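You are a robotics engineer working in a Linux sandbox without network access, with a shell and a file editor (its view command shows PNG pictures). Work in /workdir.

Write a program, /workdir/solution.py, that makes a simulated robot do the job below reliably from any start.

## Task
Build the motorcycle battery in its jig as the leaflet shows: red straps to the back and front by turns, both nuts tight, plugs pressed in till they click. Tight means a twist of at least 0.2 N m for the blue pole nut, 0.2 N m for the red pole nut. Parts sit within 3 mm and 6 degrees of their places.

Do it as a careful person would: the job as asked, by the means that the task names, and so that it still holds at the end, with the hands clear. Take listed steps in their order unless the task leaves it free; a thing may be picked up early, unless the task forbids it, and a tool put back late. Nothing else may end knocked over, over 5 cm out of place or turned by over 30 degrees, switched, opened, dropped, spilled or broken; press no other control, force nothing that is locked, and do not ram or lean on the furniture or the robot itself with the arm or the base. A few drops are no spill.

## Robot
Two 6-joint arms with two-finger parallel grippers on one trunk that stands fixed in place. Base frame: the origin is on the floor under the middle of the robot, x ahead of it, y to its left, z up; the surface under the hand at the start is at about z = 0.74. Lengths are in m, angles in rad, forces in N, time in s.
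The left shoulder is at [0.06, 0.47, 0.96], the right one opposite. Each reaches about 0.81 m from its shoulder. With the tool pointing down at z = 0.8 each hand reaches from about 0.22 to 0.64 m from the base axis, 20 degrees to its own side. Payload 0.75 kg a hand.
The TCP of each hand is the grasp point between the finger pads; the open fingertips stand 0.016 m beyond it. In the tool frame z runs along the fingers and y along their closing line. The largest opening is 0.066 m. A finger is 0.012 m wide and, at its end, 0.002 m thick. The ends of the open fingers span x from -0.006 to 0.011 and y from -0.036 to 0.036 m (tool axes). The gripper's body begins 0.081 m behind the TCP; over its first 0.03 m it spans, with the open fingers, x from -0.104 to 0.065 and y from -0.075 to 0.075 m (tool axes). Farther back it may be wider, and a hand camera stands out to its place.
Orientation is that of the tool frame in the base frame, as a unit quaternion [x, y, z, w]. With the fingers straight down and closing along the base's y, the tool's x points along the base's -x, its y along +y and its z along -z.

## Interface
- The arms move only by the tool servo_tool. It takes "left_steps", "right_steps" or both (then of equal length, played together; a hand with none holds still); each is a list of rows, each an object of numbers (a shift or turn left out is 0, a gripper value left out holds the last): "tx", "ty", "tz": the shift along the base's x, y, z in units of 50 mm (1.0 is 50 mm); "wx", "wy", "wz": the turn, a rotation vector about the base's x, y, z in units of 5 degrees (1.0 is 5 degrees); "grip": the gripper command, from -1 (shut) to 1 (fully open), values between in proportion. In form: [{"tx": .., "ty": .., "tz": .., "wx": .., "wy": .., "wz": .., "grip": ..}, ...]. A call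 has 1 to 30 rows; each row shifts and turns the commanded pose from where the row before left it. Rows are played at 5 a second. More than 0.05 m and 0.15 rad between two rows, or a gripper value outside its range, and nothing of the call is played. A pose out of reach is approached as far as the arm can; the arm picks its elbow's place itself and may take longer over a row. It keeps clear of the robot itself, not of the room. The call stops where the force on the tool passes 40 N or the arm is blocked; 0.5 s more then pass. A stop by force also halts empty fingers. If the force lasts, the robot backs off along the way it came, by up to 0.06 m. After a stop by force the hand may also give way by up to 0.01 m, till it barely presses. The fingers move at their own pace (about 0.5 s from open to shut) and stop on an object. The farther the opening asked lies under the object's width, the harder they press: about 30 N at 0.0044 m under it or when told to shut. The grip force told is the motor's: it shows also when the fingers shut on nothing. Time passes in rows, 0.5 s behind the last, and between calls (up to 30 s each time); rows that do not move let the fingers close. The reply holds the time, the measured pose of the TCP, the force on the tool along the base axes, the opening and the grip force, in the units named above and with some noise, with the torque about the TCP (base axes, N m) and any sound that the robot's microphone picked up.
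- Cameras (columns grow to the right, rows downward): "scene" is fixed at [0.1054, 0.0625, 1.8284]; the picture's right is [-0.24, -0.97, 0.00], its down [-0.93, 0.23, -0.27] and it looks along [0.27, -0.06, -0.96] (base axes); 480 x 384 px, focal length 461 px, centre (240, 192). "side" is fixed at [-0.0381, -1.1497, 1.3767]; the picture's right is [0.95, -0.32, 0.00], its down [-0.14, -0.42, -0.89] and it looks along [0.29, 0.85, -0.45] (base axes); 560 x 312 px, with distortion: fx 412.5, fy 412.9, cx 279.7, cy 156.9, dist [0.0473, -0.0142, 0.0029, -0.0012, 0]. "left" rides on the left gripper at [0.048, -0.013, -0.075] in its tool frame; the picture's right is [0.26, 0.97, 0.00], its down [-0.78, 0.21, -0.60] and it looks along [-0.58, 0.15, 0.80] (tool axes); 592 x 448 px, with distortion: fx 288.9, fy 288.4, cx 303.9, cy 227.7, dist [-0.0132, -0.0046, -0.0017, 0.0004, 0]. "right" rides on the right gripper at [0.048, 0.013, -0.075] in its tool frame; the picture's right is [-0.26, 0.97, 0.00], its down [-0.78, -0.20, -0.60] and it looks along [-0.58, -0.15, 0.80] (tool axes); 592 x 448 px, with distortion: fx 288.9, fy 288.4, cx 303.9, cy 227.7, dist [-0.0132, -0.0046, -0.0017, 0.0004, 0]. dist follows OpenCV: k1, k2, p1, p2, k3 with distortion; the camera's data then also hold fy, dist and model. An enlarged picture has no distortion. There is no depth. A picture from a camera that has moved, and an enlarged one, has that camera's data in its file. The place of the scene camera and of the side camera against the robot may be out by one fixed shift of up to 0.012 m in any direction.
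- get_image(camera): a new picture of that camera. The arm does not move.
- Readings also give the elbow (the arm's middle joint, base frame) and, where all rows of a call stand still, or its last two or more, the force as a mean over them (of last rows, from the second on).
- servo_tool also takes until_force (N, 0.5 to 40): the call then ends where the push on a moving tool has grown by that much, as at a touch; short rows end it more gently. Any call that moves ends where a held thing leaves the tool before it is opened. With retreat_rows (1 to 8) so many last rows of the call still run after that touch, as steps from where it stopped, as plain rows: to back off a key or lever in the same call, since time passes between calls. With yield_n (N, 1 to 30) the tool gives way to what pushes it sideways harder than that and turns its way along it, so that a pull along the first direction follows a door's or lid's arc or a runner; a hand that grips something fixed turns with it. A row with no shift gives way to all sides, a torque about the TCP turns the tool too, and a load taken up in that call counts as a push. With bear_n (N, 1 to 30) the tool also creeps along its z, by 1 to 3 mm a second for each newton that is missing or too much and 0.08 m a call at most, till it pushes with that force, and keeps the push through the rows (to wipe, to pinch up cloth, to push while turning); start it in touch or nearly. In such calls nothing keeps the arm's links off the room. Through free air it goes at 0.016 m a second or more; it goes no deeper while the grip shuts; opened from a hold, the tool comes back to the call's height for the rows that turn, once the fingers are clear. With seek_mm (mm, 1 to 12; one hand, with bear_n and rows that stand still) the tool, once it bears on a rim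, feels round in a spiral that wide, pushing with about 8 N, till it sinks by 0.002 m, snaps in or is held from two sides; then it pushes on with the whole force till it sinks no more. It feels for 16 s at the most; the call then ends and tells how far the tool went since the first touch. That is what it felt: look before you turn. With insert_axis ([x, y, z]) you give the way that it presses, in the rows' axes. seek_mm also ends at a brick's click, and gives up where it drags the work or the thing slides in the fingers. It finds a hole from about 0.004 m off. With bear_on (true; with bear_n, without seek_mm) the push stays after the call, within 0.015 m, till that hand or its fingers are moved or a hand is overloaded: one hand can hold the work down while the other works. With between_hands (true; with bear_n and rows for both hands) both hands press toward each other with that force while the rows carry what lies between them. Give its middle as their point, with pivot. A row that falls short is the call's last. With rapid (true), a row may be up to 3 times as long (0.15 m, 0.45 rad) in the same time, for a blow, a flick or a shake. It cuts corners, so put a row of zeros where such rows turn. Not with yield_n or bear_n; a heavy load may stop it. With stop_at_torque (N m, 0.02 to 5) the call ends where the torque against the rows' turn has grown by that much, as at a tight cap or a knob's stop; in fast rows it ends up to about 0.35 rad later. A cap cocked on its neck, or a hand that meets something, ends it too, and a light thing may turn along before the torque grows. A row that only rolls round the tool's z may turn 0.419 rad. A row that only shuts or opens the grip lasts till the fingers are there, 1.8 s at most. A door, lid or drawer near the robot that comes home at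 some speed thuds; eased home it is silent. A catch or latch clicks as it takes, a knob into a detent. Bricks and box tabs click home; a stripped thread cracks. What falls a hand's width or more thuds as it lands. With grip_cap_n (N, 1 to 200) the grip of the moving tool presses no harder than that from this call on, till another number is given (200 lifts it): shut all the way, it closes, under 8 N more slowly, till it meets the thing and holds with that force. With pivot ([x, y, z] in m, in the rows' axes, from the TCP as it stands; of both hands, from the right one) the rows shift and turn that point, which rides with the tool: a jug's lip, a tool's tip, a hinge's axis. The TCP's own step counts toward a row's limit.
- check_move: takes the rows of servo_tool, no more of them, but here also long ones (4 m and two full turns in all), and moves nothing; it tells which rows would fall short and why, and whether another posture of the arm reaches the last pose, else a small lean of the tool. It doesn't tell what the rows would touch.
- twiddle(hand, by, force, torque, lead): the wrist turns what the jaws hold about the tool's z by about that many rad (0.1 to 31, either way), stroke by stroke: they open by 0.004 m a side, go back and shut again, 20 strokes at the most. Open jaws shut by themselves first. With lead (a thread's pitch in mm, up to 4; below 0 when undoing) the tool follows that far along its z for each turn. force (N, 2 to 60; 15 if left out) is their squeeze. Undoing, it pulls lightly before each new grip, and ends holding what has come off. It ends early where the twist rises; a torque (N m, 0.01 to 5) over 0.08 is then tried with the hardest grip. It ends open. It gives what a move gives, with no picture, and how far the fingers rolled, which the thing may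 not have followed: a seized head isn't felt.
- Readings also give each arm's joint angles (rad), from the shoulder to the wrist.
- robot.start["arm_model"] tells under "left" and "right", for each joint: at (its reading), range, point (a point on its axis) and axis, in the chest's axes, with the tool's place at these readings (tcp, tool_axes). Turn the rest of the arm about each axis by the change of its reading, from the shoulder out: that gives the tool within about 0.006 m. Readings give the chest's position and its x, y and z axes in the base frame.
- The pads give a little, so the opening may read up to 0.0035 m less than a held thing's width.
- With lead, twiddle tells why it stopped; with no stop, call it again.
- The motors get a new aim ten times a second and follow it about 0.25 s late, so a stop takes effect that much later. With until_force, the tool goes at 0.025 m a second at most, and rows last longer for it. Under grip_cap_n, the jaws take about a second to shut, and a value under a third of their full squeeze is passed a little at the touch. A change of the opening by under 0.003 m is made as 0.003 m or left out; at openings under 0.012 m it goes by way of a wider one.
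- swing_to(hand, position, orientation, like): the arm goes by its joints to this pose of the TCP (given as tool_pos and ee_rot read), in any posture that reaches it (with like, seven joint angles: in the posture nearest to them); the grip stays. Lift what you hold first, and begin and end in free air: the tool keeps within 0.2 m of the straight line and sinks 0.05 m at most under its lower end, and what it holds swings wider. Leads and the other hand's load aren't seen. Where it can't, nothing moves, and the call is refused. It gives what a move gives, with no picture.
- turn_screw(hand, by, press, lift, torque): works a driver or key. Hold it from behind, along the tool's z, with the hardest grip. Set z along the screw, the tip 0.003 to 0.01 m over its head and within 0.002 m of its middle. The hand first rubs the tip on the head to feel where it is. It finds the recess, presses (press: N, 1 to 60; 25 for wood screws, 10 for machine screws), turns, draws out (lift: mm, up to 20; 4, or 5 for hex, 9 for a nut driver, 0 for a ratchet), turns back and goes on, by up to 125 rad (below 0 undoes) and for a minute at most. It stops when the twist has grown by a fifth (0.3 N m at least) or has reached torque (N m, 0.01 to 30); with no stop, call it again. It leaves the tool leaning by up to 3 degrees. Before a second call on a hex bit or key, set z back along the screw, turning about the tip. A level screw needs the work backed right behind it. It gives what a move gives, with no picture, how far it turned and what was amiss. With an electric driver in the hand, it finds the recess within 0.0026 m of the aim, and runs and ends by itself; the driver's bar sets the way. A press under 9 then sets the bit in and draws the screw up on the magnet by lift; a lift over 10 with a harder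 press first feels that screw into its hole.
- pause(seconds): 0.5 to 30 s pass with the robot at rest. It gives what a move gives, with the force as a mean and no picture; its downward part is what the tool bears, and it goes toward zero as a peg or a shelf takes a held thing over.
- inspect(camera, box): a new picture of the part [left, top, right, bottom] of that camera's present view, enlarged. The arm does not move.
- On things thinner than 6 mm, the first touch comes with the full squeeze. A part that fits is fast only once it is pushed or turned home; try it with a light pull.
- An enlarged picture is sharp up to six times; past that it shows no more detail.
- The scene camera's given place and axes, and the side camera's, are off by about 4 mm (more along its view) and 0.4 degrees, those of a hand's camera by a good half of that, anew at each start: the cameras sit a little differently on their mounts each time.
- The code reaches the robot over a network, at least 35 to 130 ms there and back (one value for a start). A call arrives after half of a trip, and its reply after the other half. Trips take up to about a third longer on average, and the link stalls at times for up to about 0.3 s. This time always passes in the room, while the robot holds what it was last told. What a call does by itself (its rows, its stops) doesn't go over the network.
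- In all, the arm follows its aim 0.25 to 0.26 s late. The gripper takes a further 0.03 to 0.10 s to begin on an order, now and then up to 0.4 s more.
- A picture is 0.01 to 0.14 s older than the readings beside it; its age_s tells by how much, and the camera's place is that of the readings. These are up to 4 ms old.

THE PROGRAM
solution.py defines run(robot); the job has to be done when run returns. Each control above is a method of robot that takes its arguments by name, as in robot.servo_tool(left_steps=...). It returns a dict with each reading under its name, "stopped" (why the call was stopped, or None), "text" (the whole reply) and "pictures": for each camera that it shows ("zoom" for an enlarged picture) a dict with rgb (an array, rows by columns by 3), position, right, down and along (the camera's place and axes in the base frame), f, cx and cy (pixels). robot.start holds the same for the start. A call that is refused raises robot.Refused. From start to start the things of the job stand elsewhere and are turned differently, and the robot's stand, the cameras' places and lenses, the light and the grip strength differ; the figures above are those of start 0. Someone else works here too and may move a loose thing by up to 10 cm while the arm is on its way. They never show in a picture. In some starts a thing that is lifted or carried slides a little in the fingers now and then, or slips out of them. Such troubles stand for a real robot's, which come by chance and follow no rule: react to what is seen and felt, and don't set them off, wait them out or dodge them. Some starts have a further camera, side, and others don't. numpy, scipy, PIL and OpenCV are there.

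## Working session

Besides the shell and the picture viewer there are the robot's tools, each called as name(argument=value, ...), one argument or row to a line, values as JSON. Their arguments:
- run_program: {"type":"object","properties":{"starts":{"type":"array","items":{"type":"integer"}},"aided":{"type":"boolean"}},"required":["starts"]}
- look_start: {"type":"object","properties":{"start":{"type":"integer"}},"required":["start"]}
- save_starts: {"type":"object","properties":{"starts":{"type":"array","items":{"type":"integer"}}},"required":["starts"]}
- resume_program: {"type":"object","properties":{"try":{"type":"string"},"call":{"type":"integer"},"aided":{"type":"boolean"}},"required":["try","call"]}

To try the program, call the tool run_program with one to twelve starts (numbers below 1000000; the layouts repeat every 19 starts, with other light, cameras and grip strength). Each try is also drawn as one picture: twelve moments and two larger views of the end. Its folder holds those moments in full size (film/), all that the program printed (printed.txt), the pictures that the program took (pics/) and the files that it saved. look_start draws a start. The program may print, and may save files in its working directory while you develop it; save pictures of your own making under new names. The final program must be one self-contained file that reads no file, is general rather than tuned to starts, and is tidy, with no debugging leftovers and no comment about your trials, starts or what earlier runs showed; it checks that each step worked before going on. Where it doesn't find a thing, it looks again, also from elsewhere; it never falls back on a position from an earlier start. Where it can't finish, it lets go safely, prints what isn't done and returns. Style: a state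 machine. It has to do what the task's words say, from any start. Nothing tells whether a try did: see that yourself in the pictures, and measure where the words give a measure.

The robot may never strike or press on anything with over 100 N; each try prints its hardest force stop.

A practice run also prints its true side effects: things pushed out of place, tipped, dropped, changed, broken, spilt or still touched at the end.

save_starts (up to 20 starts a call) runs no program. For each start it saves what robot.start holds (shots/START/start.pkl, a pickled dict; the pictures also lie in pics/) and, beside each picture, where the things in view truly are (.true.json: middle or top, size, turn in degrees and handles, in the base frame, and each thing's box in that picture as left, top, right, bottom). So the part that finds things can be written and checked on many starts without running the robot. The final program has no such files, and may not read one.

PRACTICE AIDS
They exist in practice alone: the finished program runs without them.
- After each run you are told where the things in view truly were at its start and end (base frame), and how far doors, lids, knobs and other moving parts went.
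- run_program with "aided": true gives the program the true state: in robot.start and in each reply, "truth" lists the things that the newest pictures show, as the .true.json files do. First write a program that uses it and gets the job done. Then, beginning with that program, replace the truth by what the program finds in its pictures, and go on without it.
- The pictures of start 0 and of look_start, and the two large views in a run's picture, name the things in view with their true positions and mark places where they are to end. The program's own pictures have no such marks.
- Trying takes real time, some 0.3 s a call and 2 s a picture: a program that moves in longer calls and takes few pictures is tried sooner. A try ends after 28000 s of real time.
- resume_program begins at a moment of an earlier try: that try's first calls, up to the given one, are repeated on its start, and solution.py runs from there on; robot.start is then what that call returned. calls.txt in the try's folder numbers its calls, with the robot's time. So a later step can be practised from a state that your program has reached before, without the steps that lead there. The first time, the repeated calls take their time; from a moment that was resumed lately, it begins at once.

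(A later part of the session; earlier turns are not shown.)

```bash
cd /workdir; cat src/s7_skills.py src/s8_job.py
```

```text
# ---------------------------------------------------------------- handling parts

LIGHT = 5           # N with which the fingers push a part about, or let it swing


def allow(level, height, tilt=1.0, turn=1.0):
    return np.array([level * MM, level * MM, height * MM, tilt * DEG, tilt * DEG, turn * DEG])


class Hand(Arm):
    """An arm with what it holds."""

    def __init__(self, robot, name):
        super().__init__(robot, name)
        self.part, self.hold = None, None       # hold: the part's pose in the tool's axes
        self.width = 0.0                        # of the part, between the fingers
        self.parked = False

    def foot(self):
        return FINGERTIP if self.part is None else self.hold[:3, 3]

    def held_pose(self):
        return self.tool() @ self.hold

    def load(self):
        """Points all over the hand and what it holds, in the tool's axes."""
        return np.r_[HAND_CLOUD, apply(self.hold, self.part.kind.cloud)]

    def offset(self, tool):
        """Where the fingertips, or the foot of what they hold, are against where they would be at a pose."""
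        return apply(self.tool(), self.foot()) - apply(tool, self.foot())

    # Moving

    def upright_path(self, tool, start, end, step=0.025):
        heights = np.linspace(start, end, int(abs(end - start) / step) + 2)[1:]
        return [self.joints_for(hover(self, tool, h, self.foot())) for h in heights]

    def lift(self, height, step=0.008):
        self.play(self.upright_path(self.tool(), 0, height, step))

    def rise(self):
        height = TRAVEL - apply(self.tool(), self.foot())[2]
        if height > 0.005:
            self.lift(height, 0.025)

    def travel(self, tool):
        self.parked = False
        self.rise()
        self.sweep(tool, self.foot())

    def approach(self, table, tool, height):
        """Goes to a height above a pose: with a load by a low way if there is one, or else over everything."""
        route = self.part and low_route(self, table, hover(self, tool, height, self.foot()))
        if route:
            self.play([self.joints_for(pose) for pose in route + route[-1:] * 2])
            top = apply(route[-1], self.foot())[2] - apply(tool, self.foot())[2]
        else:
            top = max(height, TRAVEL - apply(tool, self.foot())[2])
            self.travel(hover(self, tool, top, self.foot()))
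        if top > height + MM and np.linalg.norm(self.offset(raised(tool, top))) < 0.03:
            path = self.upright_path(tool, top, height)
            self.play(path + path[-1:] * 2)
        if np.linalg.norm(self.offset(raised(tool, height))) > 0.02:
            raise Blocked

    def draw_out(self, table):
        """Takes a group from between its neighbours toward the robot, if that way is free."""
        relief, load = Relief(table.obstacles(self.part), 9 * MM), self.load()
        tools = [moved(self.tool(), -d * table.case[:3, 0]) for d in np.arange(1, 7) * 0.015]
        if all(relief.headroom(apply(tool, load)).min() > 6 * MM and self.strain(tool) < 1
               and trunk_gap(self, tool) > 0.008 for tool in tools):
            self.play([self.joints_for(tool) for tool in tools])

    def park(self, aside=0.42):
        if self.parked != aside:
            self.travel(frame((0.25, -aside * self.side, 1.03), hand_axes(0, 0)))
            self.parked = aside

    def lower(self, tool, end, force, step=2.5 * MM, enough=-np.inf):
        """Goes down toward a height above a pose till it is low enough or held back; gives the height it got to.

        The joints' friction can stop a move too, so a stop only counts if the next try gets no farther.
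        """
        height = self.offset(tool)[2]
        for attempt in range(5):
            arrived = self.play(self.upright_path(tool, height, end, step), touching=True, until_force=force + attempt)
            before, height = height, self.offset(tool)[2]
            if arrived or height < enough or attempt and before - height < 0.4 * MM:
                break
        return height

    # Looking

    def view_of(self, table, shape, pose, spare, but=()):
        view = look(self, around(shape, pose, spare))
        view.blockers += table.blockers([self.part, *but])
        if self.part:
            view.blockers.append((self.part.kind.shape, self.held_pose(), 0.5 * MM))
        return view

    def register(self, table, shape, pose):
        """The shift and turn by which the case, or its cover, shows off its pose from here."""
        view = self.view_of(table, shape, pose, 0, [shape])
        fit = view.search(shape, [pose], seen_from(self, pose) + spread(2 * MM, 0.4 * DEG), 6 * MM)
        return fit.pose @ inverse(pose) if fit.score > 0.35 else np.eye(4)

    def post_shift(self, table, top):
        """How far a post, which has some play, stands off the pose of its top."""
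        view = self.view_of(table, POST, top, 6 * MM, [part for part in table.parts if part.fitted])
        fit = view.search(POST, [top], spread(np.array([1.2, 1.2, 0.3]) * MM, 0.1 * DEG), 2 * MM)
        return (fit.pose - top)[:3, 3] * (fit.score > 0.4)

    def inspect_hold(self):
        """Measures how the part sits in the fingers, in which it may have slid and turned."""
        if self.opening < self.width - 7 * MM:
            raise Lost
        shape, tool = self.part.kind.squashed(self.hold[1, :3], 1 - self.opening / self.width), self.tool()
        covariance = carried(inverse(self.hold) @ frame(FINGERTIP),
                             spread(np.array([2, 0.5, 2]) * MM, np.array([1, 6, 1.5]) * DEG))
        best = None
        for pitch, reach in ((6, 4 * MM), (60, 10 * MM)):
            poses = [tool @ turned_about(FINGERTIP, rot_y(a * DEG)) @ self.hold
                     for a in sorted(range(-pitch, pitch + 1, 6), key=abs)]
            view = look(self, np.concatenate([around(shape, guess, reach) for guess in poses]))
            fit = view.search(shape, poses, covariance, reach)
            best = fit if best is None or fit.score > best.score + 0.1 else best
            if best.score > 0.45:
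                break
        if best.score > 0.35:
            self.hold = inverse(tool) @ best.pose

    # Taking and leaving

    def reach_down(self, tool):
        """Brings the open fingers around a part; tells whether they got there."""
        for height in (0.02, 0.012):
            if not self.go(raised(tool, height), 0.008):
                return False
            self.align(raised(tool, height), allow(1.8, 4, 2, 2), FINGERTIP, 2)
        depth = 0.0
        for _ in range(3):
            height = self.lower(tool, -depth, 6, 3 * MM, 1.5 * MM)
            if height < 1.5 * MM:
                break
            depth += min(height, 6 * MM)
        if np.linalg.norm(self.offset(tool)[:2]) > 2 * MM or self.offset(tool)[2] < -3 * MM:
            self.align(raised(tool, max(self.offset(tool)[2], 0)), allow(2, 2.5, 2, 2), FINGERTIP, 3)
        return np.linalg.norm(self.offset(tool)[:2]) < 5 * MM and abs(self.offset(tool)[2]) < 4 * MM

    def close_on(self, part, grasp, width, squeeze):
        """Shuts the fingers, gently till they have centred the part, and tells whether they have it."""
        for force in (LIGHT, LIGHT, LIGHT, 2.5 * LIGHT):
            self.grip(0, grip_cap_n=force)
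            if self.opening < width + 3 * MM:
                break
        if force != squeeze:
            self.grip(0, grip_cap_n=squeeze)
        if not width - 7 * MM < self.opening < width + 3 * MM:
            return False
        slip = untwist(frame(-FINGERTIP) @ inverse(self.tool()) @ part.pose @ grasp @ frame(FINGERTIP))
        self.part, self.width, part.supplied = part, width, False
        self.hold = frame(FINGERTIP) @ twist(slip * (1, 0, 1, 0, 1, 0)) @ frame(-FINGERTIP) @ inverse(grasp)
        return True

    def swing_up(self, grasp):
        """Raises a lightly held group over its foot, so that it swings upright between the fingers."""
        pose, tool = self.held_pose(), self.tool()
        spoke = apply(tool, FINGERTIP) - pose[:3, 3]
        swing = rotvec(Rotation.align_vectors([UP], [spoke])[0].as_matrix())
        sink = pose[2, 3] - TABLE if pose[2, 3] < TABLE + 0.012 else 0
        self.play([self.joints_for(moved(tool, rot(t * swing) @ spoke - spoke - t * sink * UP))
                   for t in np.linspace(0.1, 1, 12)], touching=True)
        self.lift(0.012, 4 * MM)
        self.grip(0, grip_cap_n=BY_STRAPS.squeeze)
        self.hold = inverse(grasp)
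        self.inspect_hold()

    def release(self):
        part, self.part = self.part, None
        part.pose = self.held_pose()
        self.grip(self.width + 6 * MM)
        self.lift(0.035)

    def let_go(self):
        """Leaves the held part on whatever is right under it."""
        self.lower(self.tool(), TABLE - self.held_pose()[2, 3], 5)
        self.release()

    # Fitting

    def tap(self, target, step, inside):
        """Lowers the part over a target till it is held back or inside; gives where its foot got to."""
        tool = target @ inverse(self.hold)
        above = raised(tool, step.entry + 5 * MM)
        self.go(above, 5 * MM)
        self.align(above, allow(0.6 * step.catch / MM, 2.5, 1.2, 6 if step.kind.round else 0.8), self.foot(), 4)
        self.lower(tool, step.entry - step.depth - 8 * MM, 5, 1.5 * MM, inside)
        return self.offset(tool)

    def enter(self, target, step):
        """Taps where the way in most likely is, till the part goes in. Each miss rules a place out.

        A nut only sinks a little, which is told against a tap on the rim of its post. A ring that
        is held back soon after it seems in may have tipped in the fingers instead.
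        """
        places = np.array(list(itertools.product(np.arange(-6, 6.1, 0.5), repeat=2))) * MM
        ray = unit((target - self.camera())[:2, 3])
        belief = np.exp(-((places @ ray / (1.7 * MM)) ** 2 + (places @ (ray[1], -ray[0]) / MM) ** 2) / 2)

        def takes(place):
            return np.exp(-(np.linalg.norm(places - place, axis=-1) / step.catch) ** 4)

        inside = step.entry - step.depth
        if step.kind in NUTS:
            rim = self.tap(moved(target, 4 * MM * unit(self.tool()[:3, 1] * (1, 1, 0))), step, inside)[2]
            inside = np.clip(rim - step.entry, -1.5 * MM, 1.5 * MM) + step.entry - 1.5 * MM
        for attempt in range(6):
            if attempt or step.kind in NUTS:
                self.lift(5 * MM, 3 * MM)
                self.inspect_hold()
            aim = places[np.argmax(takes(places[:, None]) @ belief)]
            reached = self.tap(moved(target, (*aim, 0)), step, inside)
            if reached[2] < inside:
                if step.kind in RINGS and reached[2] > inside - 4 * MM:
                    self.inspect_hold()
                return tilt_of(self.held_pose()) < 12 * DEG
            belief *= 1 - 0.9 * takes(aim + reached[:2])
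        return False

    def push_home(self, target):
        """Lowers a part that has gone in till it sits; gives its height over the target."""
        tool = target @ inverse(self.hold)
        for _ in range(2):
            tool = moved(tool, self.offset(tool) * (0.5, 0.5, 0))
            height = self.lower(tool, -5 * MM, 6, 4 * MM if self.offset(tool)[2] > 0.03 else 1.5 * MM, 2 * MM)
            if height < 2.5 * MM:
                break
        return height

    def push_till_click(self, tool):
        for force in (13, 20, 27):
            if not self.clicked:
                self.play(self.upright_path(tool, self.offset(tool)[2], -(4 + 0.7 * force) * MM, 1.5 * MM),
                          touching=True, until_force=force)
        self.play([self.q])

    def press(self, point):
        """Presses down on a point with the shut fingertips till there is a click."""
        R = self.tool()[:3, :3]
        corner = FINGERTIP - (5 * MM * np.sign(R[2, 0]) if abs(R[2, 0]) > 0.15 else 0, 0, 0)
        tool = frame(point - R @ corner, R)
        self.grip(0, grip_cap_n=15)
        self.go(raised(tool, 0.008), 0.008)
        self.align(raised(tool, 0.008), allow(1.5, 3, 3, 5), FINGERTIP, 3)
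        self.push_till_click(tool)
        self.lift(0.03)

    def screw_on(self, nut, lean, first, last, height):
        """Turns a nut that stands so high over its seat, stroke by stroke; tells whether it got tight."""
        seat, grip = raised(nut.pose, -height), nut.kind.grip

        def grasp(turn, rise):
            return raised(seat, rise) @ grip.grasp(turn, 0, lean)

        def arc(start, end, rise, sink=0.0):
            count = int(abs(end - start) / 0.135) + 1
            return [self.joints_for(grasp(start + (end - start) * k / count, rise - sink * k / count))
                    for k in range(1, count + 1)]

        def turn_now(near):
            return near + difference(self.tool(), grasp(near, 0))[5]

        turn, turned, firm = first, 0.0, 0
        while turned < 2 * np.pi * (height / PITCH + 4):
            rise = max(height - turned / (2 * np.pi) * PITCH, 0)
            self.play(arc(turn, first, rise))
            self.align(grasp(first, rise), allow(1.2, 2, 2, 5), grip.pad, 2)
            if turned < 2 * np.pi:      # till its thread holds the nut, it is kept down on the post
                rise += min(self.offset(grasp(first, rise))[2], 0) - 3 * MM
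            self.grip(0, grip_cap_n=grip.squeeze)
            if self.opening < grip.width - 4 * MM:
                return False
            before = self.q[5]
            free = self.play(arc(first, last, rise, (first - last) / (2 * np.pi) * PITCH), True, stop_at_torque=0.2)
            turn = last if free else turn_now(first - min(abs(self.q[5] - before), first - last))
            turned += first - turn
            while not free and turn > last and self.opening > grip.width - 3.5 * MM:
                self.servo([{'wz': -0.6}, {}, {}], pivot=(seat - self.tool())[:3, 3].tolist())
                turn -= 0.6 * 5 * DEG
                torque = self.torque @ self.tool()[:3, 2] / self.tool()[2, 2]
                firm += torque > FIRM
                if torque > TIGHT or firm > 4:
                    self.grip(grip.width + 9 * MM)
                    return True
            self.grip(grip.width + 9 * MM)
        return False


# ---------------------------------------------------------------- the job

class State(enum.Enum):
    FIND_FIXTURES = enum.auto()
    CALIBRATE = enum.auto()
    SURVEY = enum.auto()
    CHOOSE = enum.auto()
    PUSH = enum.auto()
    PICK = enum.auto()
    SET_DOWN = enum.auto()
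    FIT = enum.auto()
    CHECK = enum.auto()
    TIGHTEN = enum.auto()
    LOST = enum.auto()
    BLOCKED = enum.auto()
    FINISH = enum.auto()
    END = enum.auto()


class Job:
    """Each state is the method of its name, which gives the next state."""

    SETBACKS = 12           # allowed for any one step

    def __init__(self, robot):
        self.hands = [Hand(robot, 'left'), Hand(robot, 'right')]
        self.scene = SceneCamera(robot)
        self.random = np.random.default_rng(0)
< truncated lines 330-356 >
...  def goal(self, part):
        step = self.steps[0]
        return Stance(self.table, part, self.table.case @ step.seat, step.entry + 5 * MM, 6 * MM)

    def seen_seat(self, hand):
        """The shift and turn by which the battery shows off its known place from where a hand is."""
        if self.steps[0].kind in GROUPS + (COVER,):
            return hand.register(self.table, CASE, self.table.case)
        return hand.register(self.table, COVER.shape, self.table.case @ COVER_SEAT)

    def step_done(self):
        self.move.part.pose, self.move.part.fitted = self.table.case @ self.steps.pop(0).seat, True
        self.setbacks = 0
        return State.CHOOSE

    # States

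    def find_fixtures(self):
        case = leaflet = Fit(None, 0.0, -np.inf, None)
        for sides in ((0.42, 0.42), (0.14, 0.42), (0.42, 0.14), (0.6, 0.6), (0.14, 0.14)):
            for hand, aside in zip(self.hands, sides):
                hand.park(aside)
            case = max(case, find_case(self.scene), key=lambda fit: fit.score)
            if case.score > 0.35:
                leaflet = max(leaflet, find_leaflet(self.scene, case.pose), key=lambda fit: fit.evidence)
            if case.score > 0.55 and leaflet.evidence > 25:
                break
        if case.score < 0.35 or leaflet.evidence < 10:
            print('The case or the leaflet was not found.')
            return State.FINISH
        self.table, self.last_seen = Table(case.pose, leaflet.pose), case.pose[:3, 3] - (0.03, 0, 0)
        self.steps = leaflet_steps(-1 if case.pose[1, 3] > 0 else 1)
        return State.CALIBRATE

    def calibrate(self):
        for hand in self.hands:
            self.make_way_for(hand)
            lenses = []
            for count, tool in zip(range(24), calibration_poses(hand, self.table.case, self.random)):
                hand.travel(tool)
                misses = count - len(hand.sightings)
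                sight_case(hand, self.table.case, max(0.27, 0.4 - 0.02 * misses))
                if sum(score > 0.6 for score, _ in lenses) < 3:
                    lenses.append(find_fingers(hand))
                if len(hand.sightings) == 9:
                    break
            if len(hand.sightings) < 5:
                print(f'The {hand.name} hand does not find the case.')
                return State.FINISH
            best = [lens for _, lens in sorted(lenses, key=lambda pair: -pair[0])[:3]]
            hand.lens = best[0] @ twist(np.median([untwist(inverse(best[0]) @ lens) for lens in best], axis=0))
        return State.SURVEY

    def survey(self):
        if self.move and self.move.arm:
            scan(self.move.arm, self.table, self.missing, 0)
        poses = survey_poses(self.hands, self.table, self.last_seen, self.random)
        for count in range(14):
            if not self.missing():
                break
            hand, tool = next(poses)
            self.make_way_for(hand)
            hand.travel(tool)
            if hand.opening < MAX_OPENING - 3 * MM:
                hand.grip(MAX_OPENING)
            scan(hand, self.table, self.missing, count)
            if self.missing() and count % 7 == 6:
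                scan(self.scene, self.table, self.missing, count)
        if self.table.pockets is None:
            self.table.place_holders()
        return State.CHOOSE

    def choose(self):
        if not self.steps or self.setbacks > self.SETBACKS:
            return State.FINISH
        parts = [part for part in self.table.parts if part.kind is self.steps[0].kind and not part.fitted]
        if parts and parts[0].on_thread:
            return State.TIGHTEN
        if not parts:       # it may have been taken for another part of its colour
            for part in list(self.table.parts):
                if part.kind.colour == self.steps[0].kind.colour and not part.fitted:
                    self.forget(part)
            self.setbacks += 2
            return self.setback('no such part is in sight', State.SURVEY)
        self.move = plan(self.table, self.hands, parts, self.goal(parts[0]))
        if self.move.arm is None:
            for part in parts:
                self.forget(part)
            self.setbacks += 2
            return self.setback('no way to move the part', State.SURVEY)
        return State.PUSH if self.move.grip is SHUT else State.PICK

    def push(self):
        hand, part, reach = self.move.arm, self.move.part, self.move.reach
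        self.make_way_for(hand)
        hand.rise()
        hand.grip(0, grip_cap_n=15)
        hand.approach(self.table, part.pose @ reach, 0.04)
        if hand.reach_down(part.pose @ reach):
            hand.go(self.move.target @ reach, 5 * MM, touching=True, until_force=18)
        hand.rise()
        hand.grip(MAX_OPENING)
        self.forget(part)
        return self.setback('the part had to be pushed from where it lay', State.SURVEY)

    def pick(self):
        hand, part, grip, gap, reach = self.move.arm, self.move.part, self.move.grip, self.move.gap, self.move.reach
        self.make_way_for(hand)
        hand.rise()
        hand.grip(grip.width + gap)
        hand.approach(self.table, part.pose @ reach, 0.04)
        expected = part.pose
        for other in self.table.neighbours(part) + [part]:
            view = hand.view_of(self.table, other.shape, other.pose, 0.012, [other])
            fit = refind(view, other, 0.012)
            found = fit.score > other.kind.sure * max(0.75, (other.kind not in GROUPS) - 0.04 * self.setbacks)
            if found:
                other.pose = fit.pose
        if not found:
            self.forget(part)
            return self.setback('the part is not where it was', State.SURVEY)
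        if np.linalg.norm((part.pose - expected)[:3, 3]) > 0.02:
            return self.setback('the part has been moved', State.CHOOSE)
        if part.kind in GROUPS and not sort_group(view, part):
            return self.setback('this is another group, or it stands the other way round', State.CHOOSE)
        if Stance(self.table, part, part.pose, gap=gap).effort(hand, grip, part.pose @ reach, 0.15) == np.inf:
            return self.setback('the part needs another hold', State.CHOOSE)
        in_rack = part.supplied and part.kind.holder is RACK
        swings = grip.swings and tilt_of(part.pose) > 20 * DEG
        if not (hand.reach_down(part.pose @ reach) and hand.close_on(
                part, reach if grip.swings else self.move.grasp, grip.width, LIGHT if swings else grip.squeeze)):
            hand.grip(grip.width + gap)
            hand.lift(0.04)
            part.failures.append((hand, self.move.lean))
            return self.setback('the fingers missed the part', State.CHOOSE)
        if swings:
            hand.swing_up(self.move.grasp)
        held = hand.tool()
        hand.lift(0.042 if in_rack else 0.028)
        if hand.offset(held)[2] < 0.012:
            hand.release()
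            part.failures.append((hand, self.move.lean))
            return self.setback('the part does not come up', State.CHOOSE)
        if in_rack:
            hand.draw_out(self.table)
        return State.FIT if self.move.last else State.SET_DOWN

    def set_down(self):
        """Stands the held part on the table: at the planned spot, or else wherever that is easiest."""
        hand, part = self.move.arm, self.move.part

        def effort(spot):
            return spot.effort(hand, self.move.grip, spot.pose @ inverse(hand.hold), 0.2) + 5 * tilt_of(spot.pose)

        spot = None if self.move.last else Stance(self.table, part, self.move.target)
        if spot:
            hand.approach(self.table, spot.pose @ inverse(hand.hold), 0.04)
        hand.inspect_hold()
        if spot is None or effort(spot) == np.inf:
            spot = min((spot for rest in part.kind.rests for spot in self.table.free_spots(part, rest)), key=effort)
            hand.approach(self.table, spot.pose @ inverse(hand.hold), 0.04)
        tool = spot.pose @ inverse(hand.hold)
        hand.go(raised(tool, 0.01), 0.006)
        hand.align(raised(tool, 0.01), allow(3, 3, 1, 5), hand.foot(), 3)
        hand.lower(tool, -8 * MM, 4, 1.5 * MM, 0.5 * MM)
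        hand.release()
        part.pose = moved(spot.pose, (part.pose - spot.pose)[:3, 3] * (1, 1, 0))
        return State.CHOOSE

    def fit(self):
        step, hand, part = self.steps[0], self.move.arm, self.move.part
        self.target, self.felt_home, hand.clicked = self.move.target, False, False

        def in_reach():
            return self.goal(part).effort(hand, self.move.grip, self.move.target @ inverse(hand.hold), 0.25) < np.inf

        for attempt in range(3):
            if attempt:
                hand.lift(0.025)
            elif in_reach():
                hand.approach(self.table, self.move.target @ inverse(hand.hold), step.entry + 0.028)
            hand.inspect_hold()
            if not in_reach():
                return self.setback('the part has slid too far in the fingers', State.SET_DOWN)
            shown = self.seen_seat(hand)
            self.target = shown @ self.move.target
            if step.kind in RINGS + NUTS:
                self.target = moved(self.target, hand.post_shift(self.table, raised(self.target, step.entry)))
            if hand.enter(self.target, step):
                break
        else:
            hand.lift(0.025)
            part.failures.append((hand, self.move.lean))
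            return self.setback('the part does not go in', State.SET_DOWN)
        if step.kind is PLUG:
            hand.push_till_click(self.target @ inverse(hand.hold))
            self.felt_home = hand.clicked
        elif step.kind not in NUTS:
            self.felt_home = hand.push_home(self.target) < 3.5 * MM
        hand.release()
        if step.kind is PLUG and not hand.clicked:
            hand.press(apply(part.pose, 24 * MM * UP))
            hand.grip(0.04)
        return State.CHECK

    def check(self):
        """Looks whether the part sits at its seat, or a nut on the start of its thread."""
        step, hand, part = self.steps[0], self.move.arm, self.move.part
        if not (self.felt_home or step.kind in NUTS):
            self.target = self.seen_seat(hand) @ self.move.target
        view = hand.view_of(self.table, part.shape, part.pose, 0.012, [part] + [
            other for other in self.table.parts if other.kind in GROUPS and step.kind not in GROUPS])
        released = max((part.pose - self.target)[2, 3], 0)
        poses = [raised(self.target, h) for h in np.arange(0, released + 4 * MM, 4 * MM)]
        fit = view.search(part.shape, poses, resting(part.kind, self.target, 1.2, 3, 2, 1.5), 3 * MM)
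        height = (fit.pose - self.target)[2, 3]
        certain = self.felt_home and step.kind not in RINGS     # a ring that tips over feels home too
        if fit.score < 0.75 * part.kind.sure and not certain:
            self.forget(part)
            return self.setback('the part is not at its seat', State.SURVEY)
        part.pose = raised(self.table.case @ step.seat, height)
        if step.kind in NUTS:
            part.on_thread = True
            return State.TIGHTEN
        allowed = 8 * MM if step.kind in GROUPS else 4.5 * MM if self.felt_home else 2.5 * MM
        if hand.clicked if step.kind is PLUG else certain or height < allowed:
            return self.step_done()
        return self.setback('the part is not home', State.CHOOSE)

    def tighten(self):
        step, nut, grip = self.steps[0], self.move.part, self.move.grip
        stroke = best_stroke(self.table, self.hands, nut)
        if stroke is None:
            print('No hand can turn the nut.')
            return State.FINISH
        hand, lean, first, last = stroke
        self.make_way_for(hand)
        hand.rise()
        hand.grip(grip.width + 9 * MM)
        hand.approach(self.table, nut.pose @ grip.grasp(first, 0, lean), 0.035)
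        seat = self.seen_seat(hand) @ self.table.case @ step.seat

        def find_nut():
            view = hand.view_of(self.table, nut.shape, raised(seat, 5 * MM), 0.01, self.table.parts)
            return view.search(nut.shape, [raised(seat, h * MM) for h in (8, 4, 0)],
                               resting(nut.kind, seat, 1.2, 2, 1.5, 1), 3 * MM)

        fit = find_nut()
        if fit.score < 0.75 * nut.kind.sure:
            self.forget(nut)
            return self.setback('the nut is not on its post', State.SURVEY)
        height = (fit.pose - seat)[2, 3]
        nut.pose = frame(fit.pose[:3, 3], nut.pose[:3, :3])
        tight = hand.reach_down(nut.pose @ grip.grasp(first, 0, lean)) and hand.screw_on(nut, lean, first, last, height)
        hand.grip(grip.width + 9 * MM)
        hand.lift(0.035)
        seat = self.seen_seat(hand) @ self.table.case @ step.seat
        height = (find_nut().pose - seat)[2, 3]
        nut.pose = raised(self.table.case @ step.seat, height)
        if tight and height < 3.5 * MM:
            return self.step_done()
        nut.on_thread = height < 6 * MM or self.setbacks % 2 == 0       # one that stays high twice is set on anew
        return self.setback('the nut is not tight', State.CHOOSE)

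    def lost(self):
        """The fingers may have caught the part elsewhere, so they open before the hand moves."""
        hand, part = self.move.arm, self.move.part
        if hand.part is None:
            hand.grip(self.move.grip.width + 9 * MM)
            return self.setback('the fingers slipped off', State.CHOOSE)
        hand.release()
        if self.move.last and np.linalg.norm((part.pose - self.move.target)[:2, 3]) < 0.02:
            return self.setback('the part slipped from the fingers over its seat', State.CHECK)
        self.forget(part)
        return self.setback('the part slipped from the fingers', State.SURVEY)

    def blocked(self):
        hand, part = self.move.arm, self.move.part
        part.failures.append((hand, self.move.lean))
        self.move = self.move._replace(last=True)
        if hand.part and self.setbacks > self.SETBACKS + 2:
            hand.let_go()
        return self.setback('the hand did not get there', State.SET_DOWN if hand.part else State.CHOOSE)

    def finish(self):
        print('Not done: ' + ', '.join(step.name for step in self.steps) if self.steps else 'The battery is built.')
        for hand in sorted(self.hands, key=lambda hand: bool(hand.parked)):
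            if hand.part:
                hand.let_go()
            elif not hand.parked and hand.opening < 0.035:
                hand.grip(0.035)
            hand.park()
        return State.END


def run(robot):
    job, state = Job(robot), State.FIND_FIXTURES
    while state is not State.END:
        try:
            state = getattr(job, state.name.lower())()
        except Lost:
            state = State.LOST
        except Blocked:
            state = State.BLOCKED
        except robot.Refused as refusal:
            print(f'The robot refused a call: {refusal}')
            state = State.END if state is State.FINISH else State.FINISH
```

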